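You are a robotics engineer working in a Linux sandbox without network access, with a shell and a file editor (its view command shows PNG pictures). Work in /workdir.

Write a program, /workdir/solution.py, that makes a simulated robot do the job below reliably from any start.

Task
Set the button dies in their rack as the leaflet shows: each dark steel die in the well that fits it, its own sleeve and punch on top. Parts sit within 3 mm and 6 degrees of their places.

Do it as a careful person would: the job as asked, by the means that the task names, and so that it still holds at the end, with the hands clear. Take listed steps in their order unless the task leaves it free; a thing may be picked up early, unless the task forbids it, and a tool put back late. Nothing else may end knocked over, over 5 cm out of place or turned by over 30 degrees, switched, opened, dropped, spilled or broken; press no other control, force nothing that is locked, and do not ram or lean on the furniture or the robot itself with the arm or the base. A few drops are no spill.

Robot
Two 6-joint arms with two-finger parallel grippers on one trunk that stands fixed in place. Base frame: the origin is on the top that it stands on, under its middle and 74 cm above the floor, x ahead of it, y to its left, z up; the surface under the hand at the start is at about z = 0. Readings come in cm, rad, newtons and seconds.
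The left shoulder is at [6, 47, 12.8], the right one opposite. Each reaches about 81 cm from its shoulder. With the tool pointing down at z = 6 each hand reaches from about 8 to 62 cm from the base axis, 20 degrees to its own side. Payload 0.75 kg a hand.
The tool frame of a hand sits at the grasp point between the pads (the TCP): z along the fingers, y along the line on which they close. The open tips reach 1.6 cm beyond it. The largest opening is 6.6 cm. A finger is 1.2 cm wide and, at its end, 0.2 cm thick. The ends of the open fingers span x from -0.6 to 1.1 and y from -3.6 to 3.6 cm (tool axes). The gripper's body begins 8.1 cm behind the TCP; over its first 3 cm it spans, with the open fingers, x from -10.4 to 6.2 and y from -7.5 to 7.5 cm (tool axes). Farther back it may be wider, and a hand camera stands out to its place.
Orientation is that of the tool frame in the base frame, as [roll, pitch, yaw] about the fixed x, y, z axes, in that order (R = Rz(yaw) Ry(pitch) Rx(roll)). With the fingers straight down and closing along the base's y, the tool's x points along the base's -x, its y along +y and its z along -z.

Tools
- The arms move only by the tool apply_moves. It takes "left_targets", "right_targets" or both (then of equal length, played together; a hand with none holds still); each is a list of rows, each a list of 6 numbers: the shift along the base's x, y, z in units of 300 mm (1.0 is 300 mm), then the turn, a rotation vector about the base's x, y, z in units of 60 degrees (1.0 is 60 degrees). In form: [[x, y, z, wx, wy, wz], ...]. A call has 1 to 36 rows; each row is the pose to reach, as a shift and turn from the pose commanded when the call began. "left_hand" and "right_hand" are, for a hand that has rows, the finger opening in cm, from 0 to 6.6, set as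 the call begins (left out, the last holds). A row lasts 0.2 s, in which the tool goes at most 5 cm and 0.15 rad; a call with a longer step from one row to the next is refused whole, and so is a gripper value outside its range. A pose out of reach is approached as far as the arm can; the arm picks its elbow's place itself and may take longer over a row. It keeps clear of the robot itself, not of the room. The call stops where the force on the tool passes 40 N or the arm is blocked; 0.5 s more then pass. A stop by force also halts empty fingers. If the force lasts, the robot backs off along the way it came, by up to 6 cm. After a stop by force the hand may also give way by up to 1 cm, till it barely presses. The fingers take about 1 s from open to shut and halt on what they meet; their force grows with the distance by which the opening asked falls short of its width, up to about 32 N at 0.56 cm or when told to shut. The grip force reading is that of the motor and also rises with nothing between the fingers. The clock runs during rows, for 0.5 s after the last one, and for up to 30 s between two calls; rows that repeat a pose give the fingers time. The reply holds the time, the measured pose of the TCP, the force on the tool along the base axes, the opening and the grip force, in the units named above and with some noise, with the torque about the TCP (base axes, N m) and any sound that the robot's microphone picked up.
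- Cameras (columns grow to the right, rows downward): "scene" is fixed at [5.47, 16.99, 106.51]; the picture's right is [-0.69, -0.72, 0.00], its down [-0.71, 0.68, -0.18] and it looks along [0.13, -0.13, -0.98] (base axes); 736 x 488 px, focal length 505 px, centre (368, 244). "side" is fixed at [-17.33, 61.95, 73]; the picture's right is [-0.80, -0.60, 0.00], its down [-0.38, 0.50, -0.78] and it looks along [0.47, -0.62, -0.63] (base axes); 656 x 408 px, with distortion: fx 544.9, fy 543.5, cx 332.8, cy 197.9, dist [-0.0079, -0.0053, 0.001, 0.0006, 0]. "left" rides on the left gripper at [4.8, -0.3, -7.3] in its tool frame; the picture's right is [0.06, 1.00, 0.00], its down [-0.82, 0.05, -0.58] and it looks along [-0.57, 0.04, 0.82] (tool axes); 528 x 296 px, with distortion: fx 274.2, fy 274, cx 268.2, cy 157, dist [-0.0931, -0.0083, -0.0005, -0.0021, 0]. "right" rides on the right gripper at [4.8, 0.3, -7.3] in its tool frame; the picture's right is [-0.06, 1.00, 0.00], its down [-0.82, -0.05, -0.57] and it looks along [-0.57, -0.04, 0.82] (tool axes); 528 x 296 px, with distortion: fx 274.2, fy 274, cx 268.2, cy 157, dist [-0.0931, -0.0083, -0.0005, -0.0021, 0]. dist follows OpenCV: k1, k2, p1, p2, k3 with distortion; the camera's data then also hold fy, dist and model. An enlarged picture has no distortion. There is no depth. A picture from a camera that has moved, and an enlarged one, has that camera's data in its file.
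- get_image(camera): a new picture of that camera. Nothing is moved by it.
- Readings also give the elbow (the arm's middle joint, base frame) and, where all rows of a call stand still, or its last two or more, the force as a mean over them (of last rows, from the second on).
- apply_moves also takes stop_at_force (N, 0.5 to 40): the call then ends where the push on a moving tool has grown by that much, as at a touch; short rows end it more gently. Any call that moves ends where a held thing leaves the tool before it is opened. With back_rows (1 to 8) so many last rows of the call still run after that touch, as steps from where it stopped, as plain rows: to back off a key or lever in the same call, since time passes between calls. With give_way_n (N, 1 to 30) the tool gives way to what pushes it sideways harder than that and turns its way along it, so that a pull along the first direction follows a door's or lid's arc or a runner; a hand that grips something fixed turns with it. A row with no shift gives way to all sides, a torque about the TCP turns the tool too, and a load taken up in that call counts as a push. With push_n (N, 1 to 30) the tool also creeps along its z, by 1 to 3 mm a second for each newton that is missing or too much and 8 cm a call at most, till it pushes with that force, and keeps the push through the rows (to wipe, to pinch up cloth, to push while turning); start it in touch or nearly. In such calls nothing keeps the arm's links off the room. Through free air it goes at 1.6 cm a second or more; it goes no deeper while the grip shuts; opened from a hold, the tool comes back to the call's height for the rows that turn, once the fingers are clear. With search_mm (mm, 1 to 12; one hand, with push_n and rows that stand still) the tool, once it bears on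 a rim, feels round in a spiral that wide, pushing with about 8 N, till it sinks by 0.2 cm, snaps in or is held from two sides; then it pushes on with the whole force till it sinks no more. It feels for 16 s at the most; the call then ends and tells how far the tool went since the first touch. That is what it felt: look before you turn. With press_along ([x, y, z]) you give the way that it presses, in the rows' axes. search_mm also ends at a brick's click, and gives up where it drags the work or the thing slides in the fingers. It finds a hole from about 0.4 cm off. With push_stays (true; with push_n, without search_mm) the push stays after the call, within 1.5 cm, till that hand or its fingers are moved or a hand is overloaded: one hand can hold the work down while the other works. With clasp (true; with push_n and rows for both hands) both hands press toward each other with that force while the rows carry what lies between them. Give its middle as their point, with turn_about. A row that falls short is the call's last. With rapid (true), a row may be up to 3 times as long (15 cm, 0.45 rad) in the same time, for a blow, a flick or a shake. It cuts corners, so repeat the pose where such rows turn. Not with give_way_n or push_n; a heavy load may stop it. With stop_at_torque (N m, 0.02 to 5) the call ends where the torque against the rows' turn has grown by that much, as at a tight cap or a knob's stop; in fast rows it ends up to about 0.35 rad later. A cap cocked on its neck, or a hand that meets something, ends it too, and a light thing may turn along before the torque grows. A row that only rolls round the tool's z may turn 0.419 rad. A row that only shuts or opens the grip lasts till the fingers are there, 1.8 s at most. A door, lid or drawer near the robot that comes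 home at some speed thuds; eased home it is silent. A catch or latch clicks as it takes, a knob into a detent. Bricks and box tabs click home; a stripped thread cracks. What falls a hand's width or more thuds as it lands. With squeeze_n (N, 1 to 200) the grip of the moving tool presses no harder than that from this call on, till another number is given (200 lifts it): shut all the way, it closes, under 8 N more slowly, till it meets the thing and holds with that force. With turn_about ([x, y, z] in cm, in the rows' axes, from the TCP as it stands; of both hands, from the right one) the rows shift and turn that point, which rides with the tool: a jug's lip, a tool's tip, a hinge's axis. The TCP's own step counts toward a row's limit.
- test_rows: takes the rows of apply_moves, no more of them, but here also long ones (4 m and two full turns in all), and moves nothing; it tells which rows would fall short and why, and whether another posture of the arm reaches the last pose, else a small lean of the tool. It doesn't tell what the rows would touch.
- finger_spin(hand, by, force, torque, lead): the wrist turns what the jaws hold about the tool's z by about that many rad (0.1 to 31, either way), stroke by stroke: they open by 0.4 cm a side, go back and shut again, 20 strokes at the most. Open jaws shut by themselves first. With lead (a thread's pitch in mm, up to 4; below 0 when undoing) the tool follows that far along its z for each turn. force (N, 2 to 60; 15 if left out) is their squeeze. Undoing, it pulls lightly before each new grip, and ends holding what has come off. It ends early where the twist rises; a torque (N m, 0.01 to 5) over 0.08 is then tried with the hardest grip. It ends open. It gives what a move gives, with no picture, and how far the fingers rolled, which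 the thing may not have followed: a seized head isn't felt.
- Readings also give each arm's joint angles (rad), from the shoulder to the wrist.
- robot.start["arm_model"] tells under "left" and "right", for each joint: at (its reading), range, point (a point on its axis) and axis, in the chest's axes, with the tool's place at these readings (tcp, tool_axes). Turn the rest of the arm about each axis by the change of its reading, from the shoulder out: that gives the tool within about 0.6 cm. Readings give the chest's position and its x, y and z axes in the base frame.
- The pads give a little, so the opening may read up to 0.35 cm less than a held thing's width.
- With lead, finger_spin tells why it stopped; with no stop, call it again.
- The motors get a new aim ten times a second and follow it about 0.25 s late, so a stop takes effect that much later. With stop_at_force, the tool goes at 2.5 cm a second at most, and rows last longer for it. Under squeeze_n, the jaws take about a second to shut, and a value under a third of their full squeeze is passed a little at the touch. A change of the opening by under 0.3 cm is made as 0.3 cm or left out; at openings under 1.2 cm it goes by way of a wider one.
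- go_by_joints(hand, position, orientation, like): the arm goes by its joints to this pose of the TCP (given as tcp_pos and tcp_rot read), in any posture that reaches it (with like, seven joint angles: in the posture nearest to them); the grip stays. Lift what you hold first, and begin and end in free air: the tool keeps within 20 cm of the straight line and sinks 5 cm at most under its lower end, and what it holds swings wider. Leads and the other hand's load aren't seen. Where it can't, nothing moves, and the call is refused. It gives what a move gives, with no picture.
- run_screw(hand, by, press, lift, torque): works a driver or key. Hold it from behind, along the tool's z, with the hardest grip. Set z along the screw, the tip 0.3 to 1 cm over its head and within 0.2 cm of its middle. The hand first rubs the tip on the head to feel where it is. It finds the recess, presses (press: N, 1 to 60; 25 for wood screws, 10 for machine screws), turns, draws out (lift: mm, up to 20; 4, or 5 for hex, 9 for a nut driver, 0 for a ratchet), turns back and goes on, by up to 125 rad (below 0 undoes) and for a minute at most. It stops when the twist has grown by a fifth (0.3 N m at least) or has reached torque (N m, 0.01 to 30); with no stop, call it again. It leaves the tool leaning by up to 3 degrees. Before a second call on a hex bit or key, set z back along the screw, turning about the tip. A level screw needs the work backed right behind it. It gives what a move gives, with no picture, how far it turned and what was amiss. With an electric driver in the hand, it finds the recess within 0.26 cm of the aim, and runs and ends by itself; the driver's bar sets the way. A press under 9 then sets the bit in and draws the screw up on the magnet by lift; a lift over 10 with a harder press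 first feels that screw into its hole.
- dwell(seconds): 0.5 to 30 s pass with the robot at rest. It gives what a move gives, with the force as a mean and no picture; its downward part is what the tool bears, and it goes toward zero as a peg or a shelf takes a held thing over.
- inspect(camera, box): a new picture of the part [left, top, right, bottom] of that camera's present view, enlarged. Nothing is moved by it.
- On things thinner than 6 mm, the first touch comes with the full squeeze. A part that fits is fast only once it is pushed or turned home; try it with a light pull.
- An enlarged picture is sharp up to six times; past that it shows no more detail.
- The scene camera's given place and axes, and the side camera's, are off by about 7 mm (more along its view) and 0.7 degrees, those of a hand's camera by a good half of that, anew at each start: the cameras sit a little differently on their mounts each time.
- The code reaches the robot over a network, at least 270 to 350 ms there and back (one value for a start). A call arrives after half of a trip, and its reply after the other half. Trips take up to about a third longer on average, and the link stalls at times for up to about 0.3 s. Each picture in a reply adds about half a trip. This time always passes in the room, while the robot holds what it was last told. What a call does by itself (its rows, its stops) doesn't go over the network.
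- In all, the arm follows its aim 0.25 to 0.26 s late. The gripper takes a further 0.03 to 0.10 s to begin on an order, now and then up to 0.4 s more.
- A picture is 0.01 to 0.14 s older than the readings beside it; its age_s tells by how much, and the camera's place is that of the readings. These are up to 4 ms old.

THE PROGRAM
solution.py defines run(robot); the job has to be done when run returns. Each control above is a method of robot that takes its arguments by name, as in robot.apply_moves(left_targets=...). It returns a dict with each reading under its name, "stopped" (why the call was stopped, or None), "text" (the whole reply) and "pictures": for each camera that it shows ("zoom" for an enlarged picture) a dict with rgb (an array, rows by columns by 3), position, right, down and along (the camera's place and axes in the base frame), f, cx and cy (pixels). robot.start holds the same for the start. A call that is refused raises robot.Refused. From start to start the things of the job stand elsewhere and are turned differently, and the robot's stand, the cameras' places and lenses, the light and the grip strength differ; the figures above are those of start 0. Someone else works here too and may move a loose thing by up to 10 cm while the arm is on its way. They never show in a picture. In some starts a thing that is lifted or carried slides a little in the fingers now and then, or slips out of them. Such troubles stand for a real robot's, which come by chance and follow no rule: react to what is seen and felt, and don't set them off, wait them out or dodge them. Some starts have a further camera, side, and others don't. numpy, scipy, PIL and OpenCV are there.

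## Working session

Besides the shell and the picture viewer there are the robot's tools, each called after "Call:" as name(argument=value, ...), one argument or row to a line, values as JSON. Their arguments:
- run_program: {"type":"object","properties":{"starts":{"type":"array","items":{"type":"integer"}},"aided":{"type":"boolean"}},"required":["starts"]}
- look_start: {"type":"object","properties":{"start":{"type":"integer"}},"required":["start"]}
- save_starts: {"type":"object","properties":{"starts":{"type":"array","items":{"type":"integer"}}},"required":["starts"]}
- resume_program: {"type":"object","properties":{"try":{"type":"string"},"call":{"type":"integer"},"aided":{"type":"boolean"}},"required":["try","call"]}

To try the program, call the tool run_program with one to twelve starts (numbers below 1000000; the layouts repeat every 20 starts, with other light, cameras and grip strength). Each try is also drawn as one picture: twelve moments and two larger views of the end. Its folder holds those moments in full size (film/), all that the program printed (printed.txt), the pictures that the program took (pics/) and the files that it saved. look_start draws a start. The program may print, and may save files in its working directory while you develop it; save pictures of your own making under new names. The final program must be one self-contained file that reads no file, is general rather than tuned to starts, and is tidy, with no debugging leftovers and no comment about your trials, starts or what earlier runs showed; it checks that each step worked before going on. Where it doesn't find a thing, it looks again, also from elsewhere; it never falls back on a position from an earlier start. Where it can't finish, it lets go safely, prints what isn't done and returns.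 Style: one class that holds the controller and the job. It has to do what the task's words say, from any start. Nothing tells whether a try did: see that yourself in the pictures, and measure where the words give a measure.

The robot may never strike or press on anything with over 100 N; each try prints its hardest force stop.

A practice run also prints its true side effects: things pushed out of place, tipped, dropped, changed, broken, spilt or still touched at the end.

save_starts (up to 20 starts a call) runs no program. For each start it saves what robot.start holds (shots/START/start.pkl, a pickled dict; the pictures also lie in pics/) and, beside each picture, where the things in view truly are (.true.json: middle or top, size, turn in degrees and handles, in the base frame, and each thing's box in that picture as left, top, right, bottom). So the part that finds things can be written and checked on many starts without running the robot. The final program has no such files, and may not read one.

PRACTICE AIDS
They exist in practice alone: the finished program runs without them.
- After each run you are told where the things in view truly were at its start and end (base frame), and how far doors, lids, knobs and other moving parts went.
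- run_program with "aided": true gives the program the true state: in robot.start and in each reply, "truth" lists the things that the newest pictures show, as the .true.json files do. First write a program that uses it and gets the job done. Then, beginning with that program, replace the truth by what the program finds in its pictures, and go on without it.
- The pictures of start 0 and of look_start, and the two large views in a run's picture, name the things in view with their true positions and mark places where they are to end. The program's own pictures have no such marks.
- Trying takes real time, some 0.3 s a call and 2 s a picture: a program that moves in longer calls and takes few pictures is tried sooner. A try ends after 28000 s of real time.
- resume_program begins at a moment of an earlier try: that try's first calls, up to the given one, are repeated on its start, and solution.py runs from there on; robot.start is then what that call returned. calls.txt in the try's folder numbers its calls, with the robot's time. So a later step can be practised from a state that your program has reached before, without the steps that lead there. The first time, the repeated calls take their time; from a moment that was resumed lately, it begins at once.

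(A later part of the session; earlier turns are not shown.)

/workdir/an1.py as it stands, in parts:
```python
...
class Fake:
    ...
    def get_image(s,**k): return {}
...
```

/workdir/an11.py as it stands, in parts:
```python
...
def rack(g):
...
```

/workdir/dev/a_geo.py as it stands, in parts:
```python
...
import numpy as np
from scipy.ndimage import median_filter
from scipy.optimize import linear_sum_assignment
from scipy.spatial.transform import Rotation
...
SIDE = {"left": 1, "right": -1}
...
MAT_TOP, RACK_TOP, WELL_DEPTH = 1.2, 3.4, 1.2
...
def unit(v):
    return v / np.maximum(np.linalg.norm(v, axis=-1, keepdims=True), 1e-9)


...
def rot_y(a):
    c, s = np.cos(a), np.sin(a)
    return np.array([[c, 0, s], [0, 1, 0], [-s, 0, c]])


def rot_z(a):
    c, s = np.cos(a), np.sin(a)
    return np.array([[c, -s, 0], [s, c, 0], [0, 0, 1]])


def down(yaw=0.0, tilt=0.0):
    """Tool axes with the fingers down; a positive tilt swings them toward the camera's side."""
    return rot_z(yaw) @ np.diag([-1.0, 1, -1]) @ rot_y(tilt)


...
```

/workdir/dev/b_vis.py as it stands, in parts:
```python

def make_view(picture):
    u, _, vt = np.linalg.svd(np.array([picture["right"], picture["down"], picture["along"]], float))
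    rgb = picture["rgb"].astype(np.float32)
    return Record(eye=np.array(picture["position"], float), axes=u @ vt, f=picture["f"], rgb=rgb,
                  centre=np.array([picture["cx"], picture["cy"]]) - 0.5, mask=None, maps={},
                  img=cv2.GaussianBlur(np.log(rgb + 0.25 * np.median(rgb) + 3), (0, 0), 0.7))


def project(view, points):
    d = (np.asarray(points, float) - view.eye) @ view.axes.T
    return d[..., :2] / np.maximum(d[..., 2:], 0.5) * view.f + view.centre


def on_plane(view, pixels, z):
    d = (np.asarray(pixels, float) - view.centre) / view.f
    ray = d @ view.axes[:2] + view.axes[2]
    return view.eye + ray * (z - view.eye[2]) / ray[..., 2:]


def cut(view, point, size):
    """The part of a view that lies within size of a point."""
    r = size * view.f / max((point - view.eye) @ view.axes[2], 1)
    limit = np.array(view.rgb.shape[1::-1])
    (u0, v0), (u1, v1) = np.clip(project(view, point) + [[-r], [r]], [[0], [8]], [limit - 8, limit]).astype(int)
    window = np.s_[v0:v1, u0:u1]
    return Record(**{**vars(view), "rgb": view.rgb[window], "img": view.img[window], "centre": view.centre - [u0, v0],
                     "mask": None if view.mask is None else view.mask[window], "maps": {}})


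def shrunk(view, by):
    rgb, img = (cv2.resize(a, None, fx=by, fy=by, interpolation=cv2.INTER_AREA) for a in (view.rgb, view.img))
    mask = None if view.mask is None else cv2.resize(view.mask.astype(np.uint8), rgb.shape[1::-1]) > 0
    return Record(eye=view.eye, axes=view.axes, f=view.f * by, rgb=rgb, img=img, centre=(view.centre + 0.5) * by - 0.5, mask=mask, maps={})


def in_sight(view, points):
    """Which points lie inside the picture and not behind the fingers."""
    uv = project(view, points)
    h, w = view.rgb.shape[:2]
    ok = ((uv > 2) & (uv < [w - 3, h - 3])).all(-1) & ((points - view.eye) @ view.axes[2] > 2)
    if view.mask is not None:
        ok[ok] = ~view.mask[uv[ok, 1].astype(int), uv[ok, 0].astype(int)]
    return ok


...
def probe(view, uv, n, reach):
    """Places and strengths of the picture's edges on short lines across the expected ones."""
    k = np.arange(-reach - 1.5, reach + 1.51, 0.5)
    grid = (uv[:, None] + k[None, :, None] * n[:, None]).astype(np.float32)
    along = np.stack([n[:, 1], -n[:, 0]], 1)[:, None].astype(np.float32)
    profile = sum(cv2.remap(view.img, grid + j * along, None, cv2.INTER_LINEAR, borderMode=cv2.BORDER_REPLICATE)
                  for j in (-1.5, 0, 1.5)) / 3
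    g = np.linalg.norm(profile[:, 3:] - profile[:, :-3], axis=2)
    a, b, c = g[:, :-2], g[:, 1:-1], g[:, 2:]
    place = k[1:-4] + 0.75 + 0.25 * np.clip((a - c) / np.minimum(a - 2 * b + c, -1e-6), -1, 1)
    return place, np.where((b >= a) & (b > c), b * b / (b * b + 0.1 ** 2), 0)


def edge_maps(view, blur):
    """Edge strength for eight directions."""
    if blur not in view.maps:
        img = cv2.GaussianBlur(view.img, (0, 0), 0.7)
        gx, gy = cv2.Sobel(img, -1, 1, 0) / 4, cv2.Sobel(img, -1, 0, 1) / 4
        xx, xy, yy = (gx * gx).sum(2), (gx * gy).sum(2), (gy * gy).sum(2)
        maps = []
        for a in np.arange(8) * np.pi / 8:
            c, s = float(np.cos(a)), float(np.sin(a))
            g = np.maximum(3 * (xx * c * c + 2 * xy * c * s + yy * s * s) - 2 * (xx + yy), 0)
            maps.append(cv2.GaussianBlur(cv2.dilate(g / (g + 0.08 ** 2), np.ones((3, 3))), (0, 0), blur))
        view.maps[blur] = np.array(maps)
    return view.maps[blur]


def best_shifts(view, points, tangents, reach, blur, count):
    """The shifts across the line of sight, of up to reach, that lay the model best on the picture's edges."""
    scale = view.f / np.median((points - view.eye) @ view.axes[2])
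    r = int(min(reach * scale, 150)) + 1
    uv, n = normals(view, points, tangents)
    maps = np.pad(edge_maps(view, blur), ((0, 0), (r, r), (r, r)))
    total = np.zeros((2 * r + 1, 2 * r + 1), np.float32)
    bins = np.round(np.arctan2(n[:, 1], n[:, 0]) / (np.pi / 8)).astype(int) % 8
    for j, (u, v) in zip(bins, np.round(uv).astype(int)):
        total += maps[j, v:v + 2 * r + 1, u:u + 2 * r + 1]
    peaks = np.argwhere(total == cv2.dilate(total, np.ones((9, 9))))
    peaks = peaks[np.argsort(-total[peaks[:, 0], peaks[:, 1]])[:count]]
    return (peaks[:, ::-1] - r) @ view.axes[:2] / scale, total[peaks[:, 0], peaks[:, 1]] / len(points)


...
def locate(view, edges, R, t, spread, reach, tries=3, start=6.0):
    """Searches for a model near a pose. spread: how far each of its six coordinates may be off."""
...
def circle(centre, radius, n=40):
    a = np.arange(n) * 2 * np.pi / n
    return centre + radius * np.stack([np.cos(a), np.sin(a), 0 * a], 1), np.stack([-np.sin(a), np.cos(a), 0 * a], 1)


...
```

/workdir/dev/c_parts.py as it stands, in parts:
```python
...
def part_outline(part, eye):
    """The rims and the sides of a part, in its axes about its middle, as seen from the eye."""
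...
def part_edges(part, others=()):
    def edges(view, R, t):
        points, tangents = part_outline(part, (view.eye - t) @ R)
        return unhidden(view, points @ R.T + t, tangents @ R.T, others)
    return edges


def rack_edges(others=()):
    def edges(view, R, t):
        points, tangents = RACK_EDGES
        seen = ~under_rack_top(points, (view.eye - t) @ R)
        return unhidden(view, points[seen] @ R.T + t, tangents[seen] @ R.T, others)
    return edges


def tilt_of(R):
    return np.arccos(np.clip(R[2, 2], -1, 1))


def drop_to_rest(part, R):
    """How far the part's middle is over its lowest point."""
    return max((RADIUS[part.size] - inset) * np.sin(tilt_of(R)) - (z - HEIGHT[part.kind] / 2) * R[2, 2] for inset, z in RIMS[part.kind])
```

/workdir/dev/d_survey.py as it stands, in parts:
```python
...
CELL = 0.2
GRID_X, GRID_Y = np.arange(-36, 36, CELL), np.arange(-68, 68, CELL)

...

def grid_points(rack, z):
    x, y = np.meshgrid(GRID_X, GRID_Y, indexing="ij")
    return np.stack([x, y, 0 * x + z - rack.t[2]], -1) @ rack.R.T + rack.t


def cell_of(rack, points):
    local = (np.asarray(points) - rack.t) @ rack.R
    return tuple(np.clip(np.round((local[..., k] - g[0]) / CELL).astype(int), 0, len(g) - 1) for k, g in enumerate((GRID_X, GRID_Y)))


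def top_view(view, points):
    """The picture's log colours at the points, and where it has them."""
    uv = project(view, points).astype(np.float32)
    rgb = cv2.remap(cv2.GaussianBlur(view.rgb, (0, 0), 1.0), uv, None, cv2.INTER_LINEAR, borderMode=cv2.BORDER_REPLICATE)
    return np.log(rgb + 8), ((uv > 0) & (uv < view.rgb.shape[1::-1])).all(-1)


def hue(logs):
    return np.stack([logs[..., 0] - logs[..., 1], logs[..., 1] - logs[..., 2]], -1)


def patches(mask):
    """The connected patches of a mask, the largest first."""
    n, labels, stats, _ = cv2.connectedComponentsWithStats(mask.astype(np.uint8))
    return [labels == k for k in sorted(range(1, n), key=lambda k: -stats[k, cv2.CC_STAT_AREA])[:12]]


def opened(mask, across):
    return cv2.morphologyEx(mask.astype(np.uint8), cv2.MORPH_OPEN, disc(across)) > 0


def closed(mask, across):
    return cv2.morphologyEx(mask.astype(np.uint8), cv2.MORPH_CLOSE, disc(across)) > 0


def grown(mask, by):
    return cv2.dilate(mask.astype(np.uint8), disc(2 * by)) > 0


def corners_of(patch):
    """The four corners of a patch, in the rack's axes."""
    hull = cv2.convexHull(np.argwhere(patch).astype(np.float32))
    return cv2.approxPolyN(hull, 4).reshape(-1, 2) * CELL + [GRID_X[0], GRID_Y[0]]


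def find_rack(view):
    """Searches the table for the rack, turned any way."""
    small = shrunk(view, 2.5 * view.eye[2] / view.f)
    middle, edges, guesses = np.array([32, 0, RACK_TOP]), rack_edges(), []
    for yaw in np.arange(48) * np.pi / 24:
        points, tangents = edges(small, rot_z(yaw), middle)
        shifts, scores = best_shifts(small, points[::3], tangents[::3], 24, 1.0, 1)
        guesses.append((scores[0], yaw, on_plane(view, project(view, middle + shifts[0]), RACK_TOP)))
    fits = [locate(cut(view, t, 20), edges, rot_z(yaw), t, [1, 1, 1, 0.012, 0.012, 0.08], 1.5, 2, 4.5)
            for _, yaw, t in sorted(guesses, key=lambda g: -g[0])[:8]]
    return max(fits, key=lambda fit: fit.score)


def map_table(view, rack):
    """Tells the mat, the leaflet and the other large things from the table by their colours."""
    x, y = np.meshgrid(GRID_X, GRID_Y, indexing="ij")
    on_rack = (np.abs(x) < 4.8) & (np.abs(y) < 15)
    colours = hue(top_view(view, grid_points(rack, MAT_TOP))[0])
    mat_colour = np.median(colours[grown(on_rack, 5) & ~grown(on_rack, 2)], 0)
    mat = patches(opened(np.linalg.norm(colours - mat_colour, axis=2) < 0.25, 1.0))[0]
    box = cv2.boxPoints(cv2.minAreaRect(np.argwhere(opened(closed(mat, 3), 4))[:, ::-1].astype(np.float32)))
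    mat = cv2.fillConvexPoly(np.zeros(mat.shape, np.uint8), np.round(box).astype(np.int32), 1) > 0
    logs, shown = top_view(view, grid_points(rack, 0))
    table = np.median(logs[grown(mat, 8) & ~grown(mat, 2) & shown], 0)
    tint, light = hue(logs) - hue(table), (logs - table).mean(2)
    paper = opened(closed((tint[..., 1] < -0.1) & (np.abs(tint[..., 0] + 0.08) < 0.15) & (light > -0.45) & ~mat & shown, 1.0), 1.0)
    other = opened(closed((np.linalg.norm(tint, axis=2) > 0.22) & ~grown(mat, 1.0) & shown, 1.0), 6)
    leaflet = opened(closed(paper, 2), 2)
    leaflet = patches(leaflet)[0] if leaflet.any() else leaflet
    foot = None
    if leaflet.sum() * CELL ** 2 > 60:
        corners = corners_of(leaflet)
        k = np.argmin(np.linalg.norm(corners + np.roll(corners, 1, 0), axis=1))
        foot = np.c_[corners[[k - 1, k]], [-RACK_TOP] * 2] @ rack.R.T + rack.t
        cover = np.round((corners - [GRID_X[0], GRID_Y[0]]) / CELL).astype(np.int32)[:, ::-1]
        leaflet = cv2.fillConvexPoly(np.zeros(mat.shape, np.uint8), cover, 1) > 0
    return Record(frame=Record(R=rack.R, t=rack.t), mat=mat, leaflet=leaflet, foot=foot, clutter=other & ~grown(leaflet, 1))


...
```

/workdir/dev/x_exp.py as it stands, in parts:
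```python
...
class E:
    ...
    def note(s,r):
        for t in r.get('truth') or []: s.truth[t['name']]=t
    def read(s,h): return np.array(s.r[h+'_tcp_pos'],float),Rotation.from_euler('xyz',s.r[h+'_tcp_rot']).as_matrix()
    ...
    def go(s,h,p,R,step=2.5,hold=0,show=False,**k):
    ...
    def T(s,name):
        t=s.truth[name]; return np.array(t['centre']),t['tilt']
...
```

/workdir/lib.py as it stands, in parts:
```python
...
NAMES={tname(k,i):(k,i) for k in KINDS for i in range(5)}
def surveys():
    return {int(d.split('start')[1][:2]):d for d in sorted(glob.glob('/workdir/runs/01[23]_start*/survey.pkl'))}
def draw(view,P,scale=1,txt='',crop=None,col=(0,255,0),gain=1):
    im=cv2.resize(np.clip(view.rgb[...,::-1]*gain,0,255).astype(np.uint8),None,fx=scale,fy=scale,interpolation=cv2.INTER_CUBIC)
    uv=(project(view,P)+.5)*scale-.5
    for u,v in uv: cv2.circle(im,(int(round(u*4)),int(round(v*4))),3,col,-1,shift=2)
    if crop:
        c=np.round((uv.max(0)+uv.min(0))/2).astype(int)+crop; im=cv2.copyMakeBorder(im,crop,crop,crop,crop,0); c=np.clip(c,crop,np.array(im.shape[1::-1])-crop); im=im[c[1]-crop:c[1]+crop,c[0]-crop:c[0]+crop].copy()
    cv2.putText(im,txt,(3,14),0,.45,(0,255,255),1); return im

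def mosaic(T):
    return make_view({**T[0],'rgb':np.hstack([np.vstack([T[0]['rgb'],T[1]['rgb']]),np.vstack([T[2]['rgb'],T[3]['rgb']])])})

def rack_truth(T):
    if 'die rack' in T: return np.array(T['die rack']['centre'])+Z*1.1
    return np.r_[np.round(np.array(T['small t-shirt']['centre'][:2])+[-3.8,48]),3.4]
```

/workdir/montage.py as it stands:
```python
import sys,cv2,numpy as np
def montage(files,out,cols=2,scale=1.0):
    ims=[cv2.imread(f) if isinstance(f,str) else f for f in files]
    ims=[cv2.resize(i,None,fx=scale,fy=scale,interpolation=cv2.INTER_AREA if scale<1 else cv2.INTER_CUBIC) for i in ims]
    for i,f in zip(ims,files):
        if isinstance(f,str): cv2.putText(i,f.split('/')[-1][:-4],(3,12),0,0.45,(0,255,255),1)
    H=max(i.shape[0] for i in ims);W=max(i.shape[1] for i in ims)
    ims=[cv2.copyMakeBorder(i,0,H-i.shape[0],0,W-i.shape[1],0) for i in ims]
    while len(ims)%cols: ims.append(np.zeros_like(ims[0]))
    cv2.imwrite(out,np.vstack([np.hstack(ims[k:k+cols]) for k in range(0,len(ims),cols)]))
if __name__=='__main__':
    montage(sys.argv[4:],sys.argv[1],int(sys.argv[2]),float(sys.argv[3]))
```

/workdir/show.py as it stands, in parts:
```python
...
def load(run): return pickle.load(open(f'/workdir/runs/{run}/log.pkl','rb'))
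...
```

View /workdir/view/a.png

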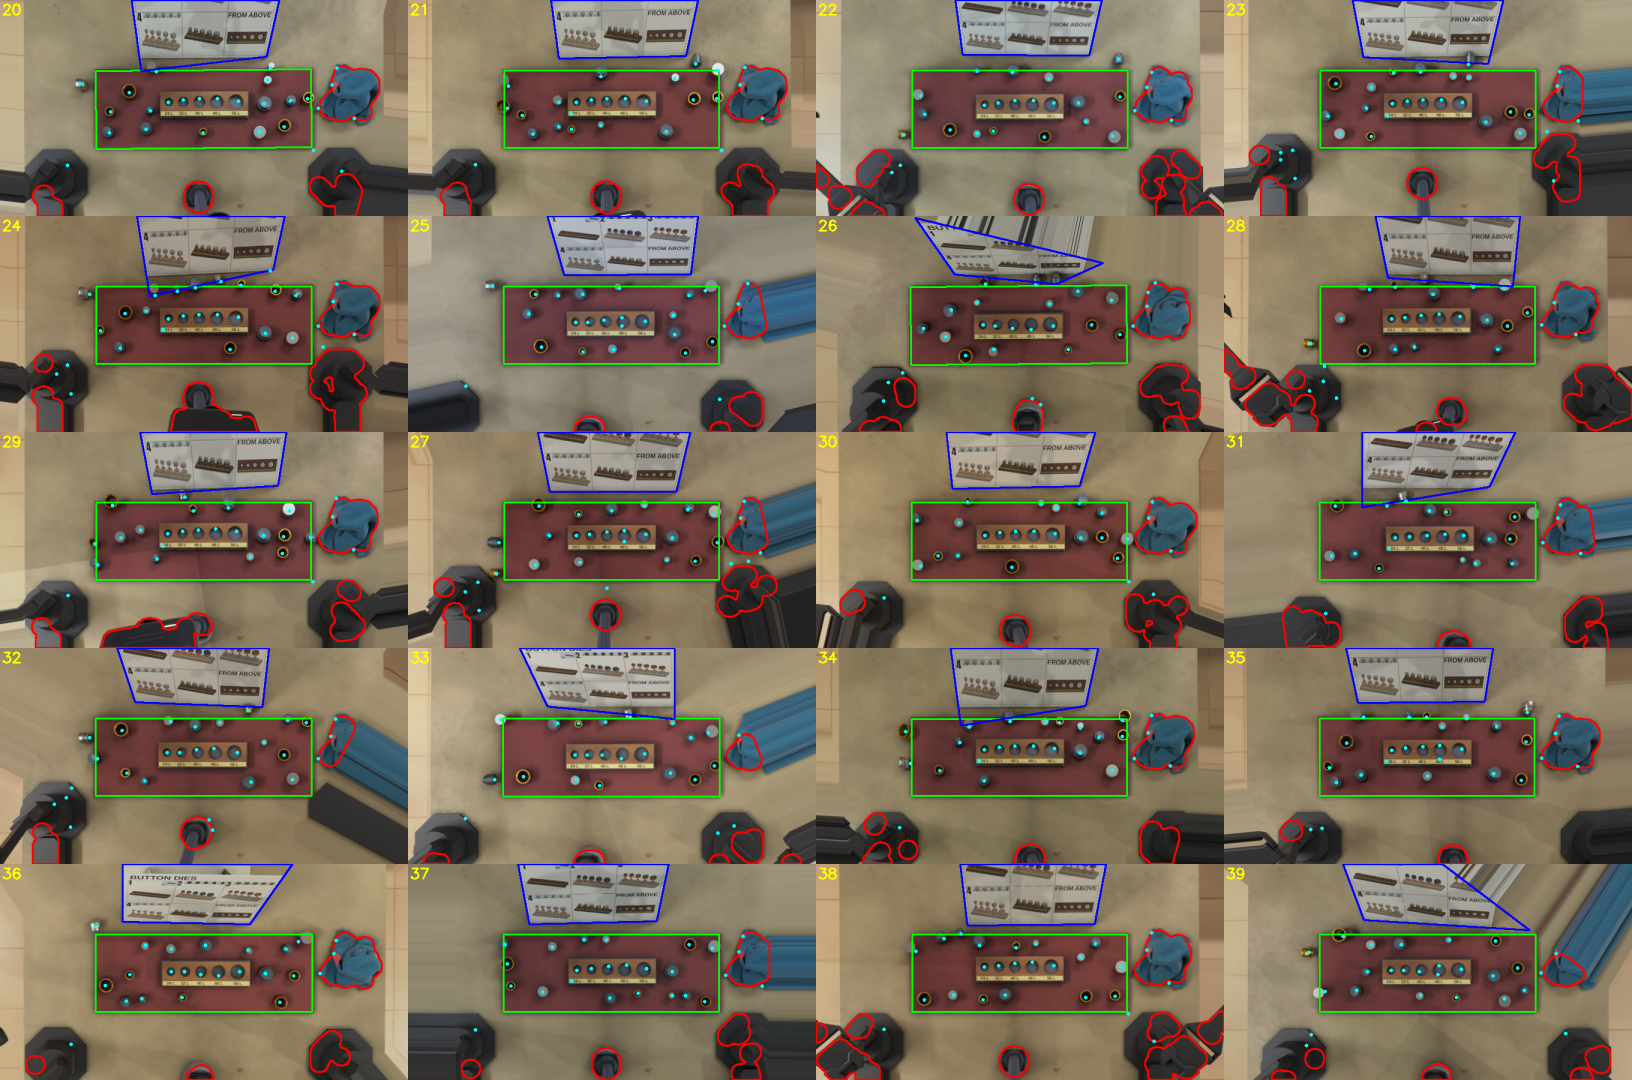

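```bash
cd /workdir && python3 - <<'E'
s=open('dev/d_survey.py').read()
s=s[:s.index('def corners_of')]+s[s.index('def find_rack'):s.index('def map_table')]+'''def foot_line(paper):
    """The ends of the straight edge that the paper turns to the rack, in the rack's axes."""
    angles, reach = np.arange(0, 2 * np.pi, 0.01), np.arange(6, 50, CELL / 2)
    rays = np.stack([np.cos(angles), np.sin(angles)], 1)[:, None] * reach[:, None]
    hit = paper[cell_of(rays)]
    points = rays[np.arange(len(rays)), hit.argmax(1)][hit.any(1)]
    if len(points) < 40:
        return None
    near = max((np.abs((points - a) @ unit(b - a)[::-1].dot([[1, 0], [0, -1]])) < 0.25 for a, b in zip(points, np.roll(points, 30, 0))), key=sum)
    middle = points[near].mean(0)
    along = np.linalg.svd(points[near] - middle, full_matrices=False)[2][0]
    return middle + np.outer(np.percentile((points[near] - middle) @ along, [0, 100]), along)


def map_table(view, rack):
    """Tells the mat, the leaflet and the other large things from the table by their colours."""
    on_rack = (np.abs(GRID) < [4.8, 15]).all(-1)
    colours = hue(top_view(view, rack, MAT_TOP)[0])
    mat_colour = np.median(colours[grown(on_rack, 5) & ~grown(on_rack, 2)], 0)
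    mat = largest(opened(np.linalg.norm(colours - mat_colour, axis=2) < 0.25, 1.0))
    box = cv2.boxPoints(cv2.minAreaRect(np.argwhere(opened(closed(mat, 3), 4))[:, ::-1].astype(np.float32)))
    mat = cv2.fillConvexPoly(np.zeros(mat.shape, np.uint8), np.round(box).astype(np.int32), 1) > 0
    logs, shown = top_view(view, rack, 0)
    table = np.median(logs[grown(mat, 8) & ~grown(mat, 2) & shown], 0)
    tint, light = hue(logs) - hue(table), (logs - table).mean(2)
    paper = (tint[..., 1] < -0.1) & (np.abs(tint[..., 0] + 0.08) < 0.15) & (light > -0.8) & ~mat & shown
    paper = largest(opened(closed(paper, 0.6), 1.2))
    foot, leaflet = foot_line(paper), None
    if foot is not None:
        along = unit(foot[1] - foot[0])
        back = unit(foot[0] - along * (foot[0] @ along))
        paper = closed(paper, 8) & ((GRID - foot[0]) @ back > 0.3)
        leaflet = Record(t=rack.t + rack.R @ np.r_[foot.mean(0), -RACK_TOP], back=rack.R[:, :2] @ back,
                         along=rack.R[:, :2] @ along, half=np.linalg.norm(foot[1] - foot[0]) / 2)
    clutter = opened(closed((np.linalg.norm(tint, axis=2) > 0.22) & ~grown(mat, 1.0) & shown, 1.0), 6) & ~grown(paper, 1)
    return Record(R=rack.R, t=rack.t, mat=mat, leaflet=leaflet, clutter=clutter, open=grown(mat, 30) & shown & ~paper)


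def table_cell(table, points):
    return cell_of((np.asarray(points) - table.t) @ table.R)


def floor_under(table, rack, point):
    if (np.abs((point - rack.t) @ rack.R)[:2] < [4, 14.2]).all():
        return RACK_TOP
    return MAT_TOP * any(table.mat[table_cell(table, point + 0.5 * circle(0, 1, 8)[0])])


def search_table(view, table, rack, wanted, known, tilts):
    """Looks all over the table for the wanted parts at these tilts. Gives their fits, the best first."""
    small = shrunk(view, 7 * view.eye[2] / view.f)
    taken = np.zeros(small.rgb.shape[:2], np.uint8)
    for u, v in np.round(project(small, rack_edges()(small, rack.R, rack.t)[0])).astype(int):
        cv2.circle(taken, (u, v), 2, 1, -1)
    for part in known:
        outline = project(small, part_outline(part, (view.eye - part.t) @ part.R)[0] @ part.R.T + part.t)
        cv2.fillConvexPoly(taken, cv2.convexHull(np.round(outline).astype(np.int32)), 1)
    poses = [rot_z(a) @ rot_y(tilt) for tilt in tilts for a in np.linspace(0, 2 * np.pi, 1 + int(19 * np.sin(tilt)), False)]
    guesses = [[] for _ in wanted]
    for x, y in GRID[35::70, 35::70].reshape(-1, 2):
        middle = table.t + table.R @ [x, y, -1]
        tile = cut(small, middle, 11.5)
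        if min(tile.rgb.shape[:2]) < 30:
            continue
        corner = np.round(small.centre - tile.centre).astype(int)
        edge_maps(tile, 0.8)[:, taken[corner[1]:, corner[0]:][:tile.rgb.shape[0], :tile.rgb.shape[1]] > 0] = 0
        for part, found in zip(wanted, guesses):
            for R in poses:
                points, tangents = part_outline(part, (view.eye - middle) @ R)
                for shift, score in zip(*best_shifts(tile, points[::2] @ R.T + middle, tangents[::2] @ R.T, 8, 0.8, 3)):
                    t = on_plane(view, project(view, middle + shift), middle[2])
                    if table.open[table_cell(table, t)]:
                        found.append((score, R, t))
    fits = []
    for part, found in zip(wanted, guesses):
        for _, R, t in sorted(found, key=lambda g: -g[0])[:8 + len(poses) // 3]:
            t = on_plane(view, project(view, t), floor_under(table, rack, t) + drop_to_rest(part, R))
            fit = locate(cut(view, t, 5), part_edges(part, known), R, t, [1, 1, 0.5] + [0.2 if tilt_of(R) else 0.01] * 3, 0.6, 1, 3)
            fit.part, fit.evidence = part, (fit.score - 0.33) * fit.count
            fits.append(fit)
    return sorted(fits, key=lambda fit: -fit.evidence)
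'''
s=s.replace('''GRID_X, GRID_Y = np.arange(-36, 36, CELL), np.arange(-68, 68, CELL)''','''GRID = np.stack(np.meshgrid(np.arange(-35, 35, CELL), np.arange(-63, 63, CELL), indexing="ij"), -1)''')
s=s[:s.index('def grid_points')]+'''def cell_of(points):
    cells = np.clip(np.round((points[..., :2] - GRID[0, 0]) / CELL).astype(int), 0, np.array(GRID.shape[:2]) - 1)
    return cells[..., 0], cells[..., 1]


def top_view(view, rack, z):
    """The picture's log colours on the grid at a height, and where it has them."""
    uv = project(view, GRID @ rack.R[:, :2].T + rack.t + Z * (z - rack.t[2])).astype(np.float32)
'''+s[s.index('    rgb = cv2.remap(cv2.Gauss'):]
s=s[:s.index('def patches')]+'''def largest(mask):
    n, labels, stats, _ = cv2.connectedComponentsWithStats(mask.astype(np.uint8))
    return labels == 1 + np.argmax(stats[1:, cv2.CC_STAT_AREA]) if n > 1 else mask


'''+s[s.index('def opened'):]
open('dev/d_survey.py','w').write(s)
s=open('dev/a_geo.py').read().replace("from scipy.ndimage import median_filter\n",""); open('dev/a_geo.py','w').write(s)
s=open('dev/b_vis.py').read()
s=s.replace('''    maps = np.pad(edge_maps(view, blur), ((0, 0), (r, r), (r, r)))
''','''    maps = edge_maps(view, blur)
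    h, w = maps.shape[1:]
''').replace('''        total += maps[j, v:v + 2 * r + 1, u:u + 2 * r + 1]
''','''        v0, v1, u0, u1 = max(v - r, 0), min(v + r + 1, h), max(u - r, 0), min(u + r + 1, w)
        if v1 > v0 and u1 > u0:
            total[v0 - v + r:v1 - v + r, u0 - u + r:u1 - u + r] += maps[j, v0:v1, u0:u1]
''').replace("zip(bins, np.round(uv).astype(int))","zip(bins.tolist(), np.round(uv).astype(int).tolist())")
open('dev/b_vis.py','w').write(s)
E
cat > t5.py <<'E'
from lib import *
ims=[]; cv2.setNumThreads(1)
for st,d in list(surveys().items())[int(sys.argv[1])::2]:
    D=pickle.load(open(d,'rb')); v=mosaic(D['tiles']); t0=time.time(); f=find_rack(v)
    f2=locate(cut(v,f.t,20),rack_edges(),f.R,f.t,[1,1,2,.012,.012,.03],0,1,3); c=rack_truth(D['truth'])
    v.eye=v.eye+Z*(RACK_TOP-f2.t[2]); rack=Record(R=rot_z(np.arctan2(f2.R[1,0],f2.R[0,0])),t=np.r_[f2.t[:2],RACK_TOP])
    tb=map_table(v,rack); t1=time.time()
    parts=[Record(kind=k,size=i,R=None,t=None,n=n) for n,(k,i) in NAMES.items()]; known=[]; msg=''; lo=[]
    for tilts in([0],[.5,1.45]):
        want=[p for p in parts if p.t is None]
        if not want: break
        fits=search_table(v,tb,rack,want,known,tilts); bad=0
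        for f in fits:
            p=f.part; T=D['truth'][p.n]; err=np.linalg.norm(((f.t-rack.t)@rack.R+c-T['centre'])[:2]); te=abs(np.degrees(tilt_of(f.R))-T['tilt']); ok=err<1 and te<15
            if p.t is not None or any(np.linalg.norm(f.t-k.t)<2.2 for k in known): continue
            if ok: p.t,p.R=f.t,f.R; known.append(p); lo.append((f.score,f.evidence,p.n,err,tilts[0]))
            elif not bad: bad=1; msg+=f' | false[{tilts[0]}] {p.kind}{p.size} s{f.score:.2f} e{f.evidence:.0f} d{err:.1f} tilt{np.degrees(tilt_of(f.R)):.0f}/{T["tilt"]}'
    L=tb.leaflet; up=[x for x in lo if not x[4]]
    print(st,'t%.0f+%.0f'%(t1-t0,time.time()-t1),'leaf',((L.t-rack.t)@rack.R)[:2].round(1),round(L.half,1),'maxerr %.2f'%max(x[3] for x in lo),'up min s%.2f e%.0f'%(min(x[0] for x in up),min(x[1] for x in up)),[f'{x[2][-5:]} s{x[0]:.2f} e{x[1]:.0f}' for x in lo if x[4]],'MISSING',[p.n for p in parts if p.t is None],msg,flush=True)
E
export OMP_NUM_THREADS=1; python3 t5.py 0 > o0.txt & python3 t5.py 1 > o1.txt; wait; cat o0.txt o1.txt | sort
```

```text
20 t1+7 leaf [16.6  0.2] 20.6 maxerr 0.26 up min s0.73 e36 ['punch s0.81 e35', 'punch s0.63 e26', 'punch s0.35 e2'] MISSING []  | false[0.5] punch3 s0.41 e10 d92.9 tilt30/90
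21 t1+6 leaf [16.9 -3.1] 20.7 maxerr 0.17 up min s0.56 e16 ['n die s0.77 e71', 'punch s0.58 e23'] MISSING [] 
22 t1+6 leaf [17.6 -2. ] 20.9 maxerr 0.12 up min s0.64 e22 ['leeve s0.72 e79'] MISSING ['small button die']  | false[0] die0 s0.86 e99 d20.8 tilt0/0 | false[0.5] die1 s0.52 e40 d0.2 tilt20/90
23 t1+4 leaf [17.1  0.4] 20.7 maxerr 0.24 up min s0.64 e22 ['n die s0.58 e42'] MISSING [] 
24 t1+6 leaf [16.8 -1.9] 20.6 maxerr 0.15 up min s0.71 e32 ['punch s0.66 e26'] MISSING ['tiny die punch', 'large die punch']  | false[0.5] punch0 s0.65 e28 d0.2 tilt22/92
25 t1+4 leaf [16.3 -5. ] 20.9 maxerr 0.38 up min s0.62 e21 ['punch s0.45 e15'] MISSING []  | false[0.5] punch3 s0.58 e36 d60.2 tilt82/90
26 t1+8 leaf [16.5 -0. ] 21.0 maxerr 0.32 up min s0.65 e21 ['leeve s0.78 e108', 'n die s0.71 e75', 'n die s0.57 e42'] MISSING []  | false[0] sleeve1 s0.56 e53 d0.4 tilt0/33
27 t1+6 leaf [15.9 -0.5] 20.6 maxerr 0.12 up min s0.64 e22 ['leeve s0.77 e89'] MISSING ['medium button die']  | false[0.5] die2 s0.44 e26 d0.2 tilt25/90
28 t1+7 leaf [16.4 -7.6] 20.4 maxerr 0.12 up min s0.64 e22 ['leeve s0.81 e98'] MISSING ['small die punch', 'medium die punch']  | false[0.5] punch1 s0.68 e35 d0.3 tilt27/90
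29 t1+4 leaf [17.3 -3.6] 20.6 maxerr 0.14 up min s0.67 e26 [] MISSING ['tiny die punch']  | false[0] punch0 s0.59 e20 d0.1 tilt0/77 | false[0.5] punch0 s0.61 e26 d0.1 tilt20/77
30 t1+2 leaf [17.5  0.9] 20.9 maxerr 0.19 up min s0.60 e21 [] MISSING [] 
31 t1+4 leaf [17.2  0.8] 21.1 maxerr 0.22 up min s0.58 e25 ['punch s0.77 e55'] MISSING [] 
32 t1+7 leaf [17.1  1.7] 20.8 maxerr 0.20 up min s0.65 e21 ['n die s0.71 e87', 'leeve s0.72 e71'] MISSING ['large die punch']  | false[0] sleeve0 s0.48 e31 d0.1 tilt0/90 | false[0.5] punch3 s0.48 e12 d0.9 tilt24/90
33 t1+6 leaf [16.4  0.2] 20.8 maxerr 0.44 up min s0.68 e29 ['n die s0.84 e90', 'punch s0.70 e43'] MISSING [] 
34 t1+8 leaf [16.3 -1. ] 20.9 maxerr 0.18 up min s0.62 e26 ['leeve s0.75 e131', 'punch s0.67 e27'] MISSING ['large die punch']  | false[0] sleeve4 s0.47 e42 d0.6 tilt0/25 | false[0.5] punch3 s0.33 e0 d89.5 tilt37/77
35 t1+9 leaf [17.9  1.9] 20.9 maxerr 0.23 up min s0.64 e25 ['n die s0.71 e72', 'punch s0.70 e56', 'punch s0.68 e27', 'punch s0.59 e24'] MISSING [] 
36 t1+7 leaf [16.2  5.9] 21.3 maxerr 0.28 up min s0.65 e23 ['leeve s0.78 e97'] MISSING ['large die punch', 'giant die punch']  | false[0] sleeve0 s0.51 e37 d20.9 tilt0/0 | false[0.5] sleeve0 s0.80 e98 d0.2 tilt18/0
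37 t1+2 leaf [16.4  6. ] 20.5 maxerr 0.12 up min s0.66 e24 [] MISSING [] 
38 t1+4 leaf [15.6 -3.7] 20.4 maxerr 0.29 up min s0.58 e20 ['punch s0.55 e20'] MISSING [] 
39 t1+6 leaf [16.   0.3] 21.0 maxerr 0.18 up min s0.63 e18 ['leeve s0.77 e92'] MISSING ['large die punch']  | false[0.5] punch3 s0.64 e43 d34.6 tilt83/0
```

```bash
cd /workdir && cat > t6.py <<'E'
from lib import *
ims=[]
for st,n in((22,'tiny button die'),(22,'small button die'),(24,'tiny die punch'),(24,'large die punch'),(27,'medium button die'),(28,'medium die punch'),(29,'tiny die punch'),(34,'large die punch'),(36,'giant die punch'),(36,'large die punch'),(36,'tiny die sleeve'),(39,'large die punch')):
    D=pickle.load(open(surveys()[st],'rb')); v=mosaic(D['tiles']); f=find_rack(v)
    f2=locate(cut(v,f.t,20),rack_edges(),f.R,f.t,[1,1,2,.012,.012,.03],0,1,3); c=rack_truth(D['truth'])
    v.eye=v.eye+Z*(RACK_TOP-f2.t[2]); rack=Record(R=rot_z(np.arctan2(f2.R[1,0],f2.R[0,0])),t=np.r_[f2.t[:2],RACK_TOP])
    T=D['truth'][n]; t=(np.array(T['centre'])-c)@rack.R.T+rack.t; p=Record(kind=NAMES[n][0],size=NAMES[n][1]); w=cut(v,t,6); sm=shrunk(w,7*v.eye[2]/v.f); res=[]
    for a in np.linspace(0,6.28,20 if T['tilt'] else 1,False):
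        R=rot_z(a)@rot_y(np.radians(T['tilt'])); P,Tn=part_edges(p)(sm,R,t); cs=best_shifts(sm,P[::2],Tn[::2],2,.8,1)[1][0]
        f=locate(w,part_edges(p),R,t,[1,1,.5]+[.2 if T['tilt'] else .01]*3,.6,1,3); res.append((cs,f))
    f=max(res,key=lambda r:r[1].score)[1]; print(st,n,T['centre'],T['tilt'],'coarse %.2f'%max(r[0] for r in res),'s %.2f n %d'%(f.score,f.count),np.degrees(tilt_of(f.R)).round(),f.t-t)
    ims.append(draw(w,part_edges(p)(w,f.R,f.t)[0],2.5,f'{st} {n}',120))
montage(ims,'view/a.png',6,1)
E
python3 t6.py
```

```text
22 tiny button die [42.0, 17.3, 2.9] 0 coarse 0.88 s 0.68 n 189 0.0 [-0.12  0.04 -0.  ]
22 small button die [45.9, -29.5, 1.5] 90 coarse 0.86 s 0.77 n 165 92.0 [ 0.11 -0.09 -0.04]
24 tiny die punch [39.0, -6.6, 1.1] 92 coarse 0.88 s 0.76 n 112 87.0 [ 0.07 -0.01 -0.08]
24 large die punch [34.7, 37.4, 1.8] 77 coarse 0.78 s 0.67 n 141 77.0 [-0.26 -0.02 -0.12]
27 medium button die [23.8, 36.8, 1.8] 90 coarse 0.84 s 0.79 n 178 89.0 [-0.09 -0.03 -0.11]
28 medium die punch [41.0, 28.7, 2.6] 0 coarse 0.84 s 0.61 n 87 0.0 [-0.09  0.   -0.01]
29 tiny die punch [44.1, 5.0, 1.1] 77 coarse 0.88 s 0.77 n 111 77.0 [ 0.03 -0.03 -0.04]
34 large die punch [31.9, 40.6, 1.8] 77 coarse 0.83 s 0.68 n 142 77.0 [-0.08  0.21 -0.04]
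36 giant die punch [46.8, -34.2, 2.6] 0 coarse 0.82 s 0.55 n 102 0.0 [-0.07 -0.34  0.1 ]
36 large die punch [50.5, 34.1, 1.8] 77 coarse 0.66 s 0.53 n 126 75.0 [ 0.1   0.15 -0.05]
36 tiny die sleeve [27.2, 5.5, 2.4] 0 coarse 0.97 s 0.79 n 214 0.0 [ 0.02  0.05 -0.07]
39 large die punch [28.4, 37.4, 2.6] 0 coarse 0.94 s 0.73 n 94 0.0 [-0.07  0.11  0.05]
```

View /workdir/view/a.png

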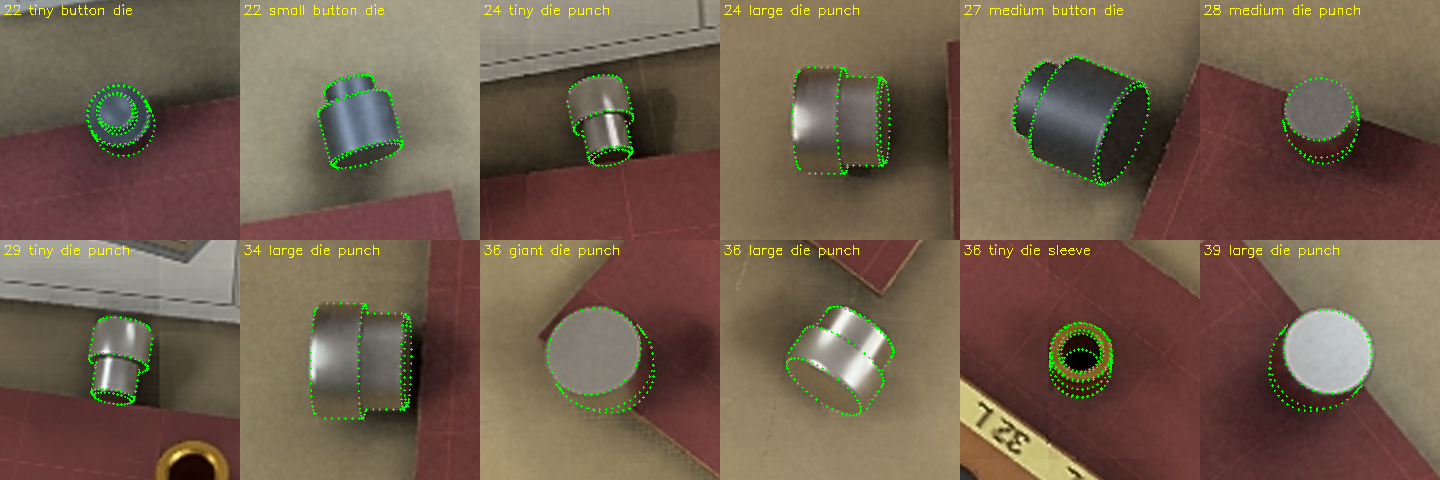

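```bash
cd /workdir && python3 - <<'E'
s=open('dev/b_vis.py').read()
a=s.index('def make_view'); b=s.index('def project')
s=s[:a]+'''def make_view(picture):
    u, _, vt = np.linalg.svd(np.array([picture["right"], picture["down"], picture["along"]], float))
    return Record(eye=np.array(picture["position"], float), axes=u @ vt, f=picture["f"], rgb=picture["rgb"], mask=None, maps={},
                  centre=np.array([picture["cx"], picture["cy"]]) - 0.5, floor=float(0.25 * np.median(picture["rgb"]) + 3))


def changed(view, **changes):
    return Record(**{**vars(view), "maps": {}, **changes})


def tones(view):
    if "tones" not in view.maps:
        view.maps["tones"] = cv2.GaussianBlur(np.log(view.rgb.astype(np.float32) + view.floor), (0, 0), 0.7)
    return view.maps["tones"]


'''+s[b:]
a=s.index('    return Record(**{**vars(view), "rgb": view.rgb[window]'); b=s.index('def in_sight')
s=s[:a]+'''    return changed(view, rgb=view.rgb[window], centre=view.centre - [u0, v0], mask=None if view.mask is None else view.mask[window])


def shrunk(view, point, density):
    """The view with no more than so many pixels to the cm at a point."""
    by = min(1.0, density * np.linalg.norm(point - view.eye) / view.f)
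    rgb = cv2.resize(view.rgb, None, fx=by, fy=by, interpolation=cv2.INTER_AREA)
    mask = None if view.mask is None else cv2.resize(view.mask.astype(np.uint8), rgb.shape[1::-1]) > 0
    return changed(view, f=view.f * by, rgb=rgb, centre=(view.centre + 0.5) * by - 0.5, mask=mask)


'''+s[b:]
s=s.replace("cv2.remap(view.img,","cv2.remap(tones(view),").replace("cv2.GaussianBlur(view.img, (0, 0), 0.7)","cv2.GaussianBlur(tones(view), (0, 0), 0.7)")
open('dev/b_vis.py','w').write(s)
s=open('dev/d_survey.py').read()
s=s.replace('''    small = shrunk(view, 2.5 * view.eye[2] / view.f)
    middle, edges, guesses = np.array([32, 0, RACK_TOP]), rack_edges(), []
''','''    middle, edges, guesses = np.array([32, 0, RACK_TOP]), rack_edges(), []
    small = shrunk(view, middle, 2.5)
''')
s=s.replace('''    uv = project(view, GRID @''','''    view = shrunk(view, rack.t, 7)
    uv = project(view, GRID @''').replace("cv2.remap(cv2.GaussianBlur(view.rgb, (0, 0), 1.0), uv,","cv2.remap(view.rgb.astype(np.float32), uv,")
s=s.replace("((uv > 0) & (uv < view.rgb.shape[1::-1])).all(-1)","((uv > 0) & (uv < view.rgb.shape[1::-1])).all(-1) & rgb.any(-1)")
open('dev/d_survey.py','w').write(s)
E
cat > dev/r5.py <<'E'
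def run(robot):
    s=E(robot); out=dict(tiles=[])
    for h,g in SIDE.items(): s.go(h,[22,61*g,27],down(g*0.7))
    r=robot.get_image(camera='scene'); s.note(r); p=r['pictures']['scene']; H,W=p['rgb'].shape[:2]; v=make_view(p); out['plain']=p
    f=find_rack(v); k=int(np.ceil(15*np.linalg.norm(f.t-v.eye)/v.f)); w,h=W//k,H//k
    uv=project(v,(GRID[20:-20:5,30:-30:5].reshape(-1,2))@f.R[:,:2].T+f.t); uv=uv[((uv>=0)&(uv<[w*k,h*k])).all(1)]
    for i,j in np.unique((uv//[w,h]).astype(int),axis=0).tolist():
        r=robot.inspect(camera='scene',box=[i*w,j*h,i*w+w,j*h+h]); s.note(r); out['tiles'].append(r['pictures']['zoom'])
    print(k,len(out['tiles']),round(f.score,2),[(t['rgb'].shape,t['f'],t['cx'],t['cy']) for t in out['tiles'][:2]],v.f)
    out['truth']=s.truth; pickle.dump(out,open('survey.pkl','wb'))
E
cd dev && sed -i '/^def rack_edges/,+1d' x_exp.py && cat a_geo.py b_vis.py c_parts.py d_survey.py x_exp.py r5.py > ../solution.py && cd .. && python3 -c "import solution"; df -h /workdir | tail -1
```

```text
/dev/vda        252G  2.6G   79G   4% /
```

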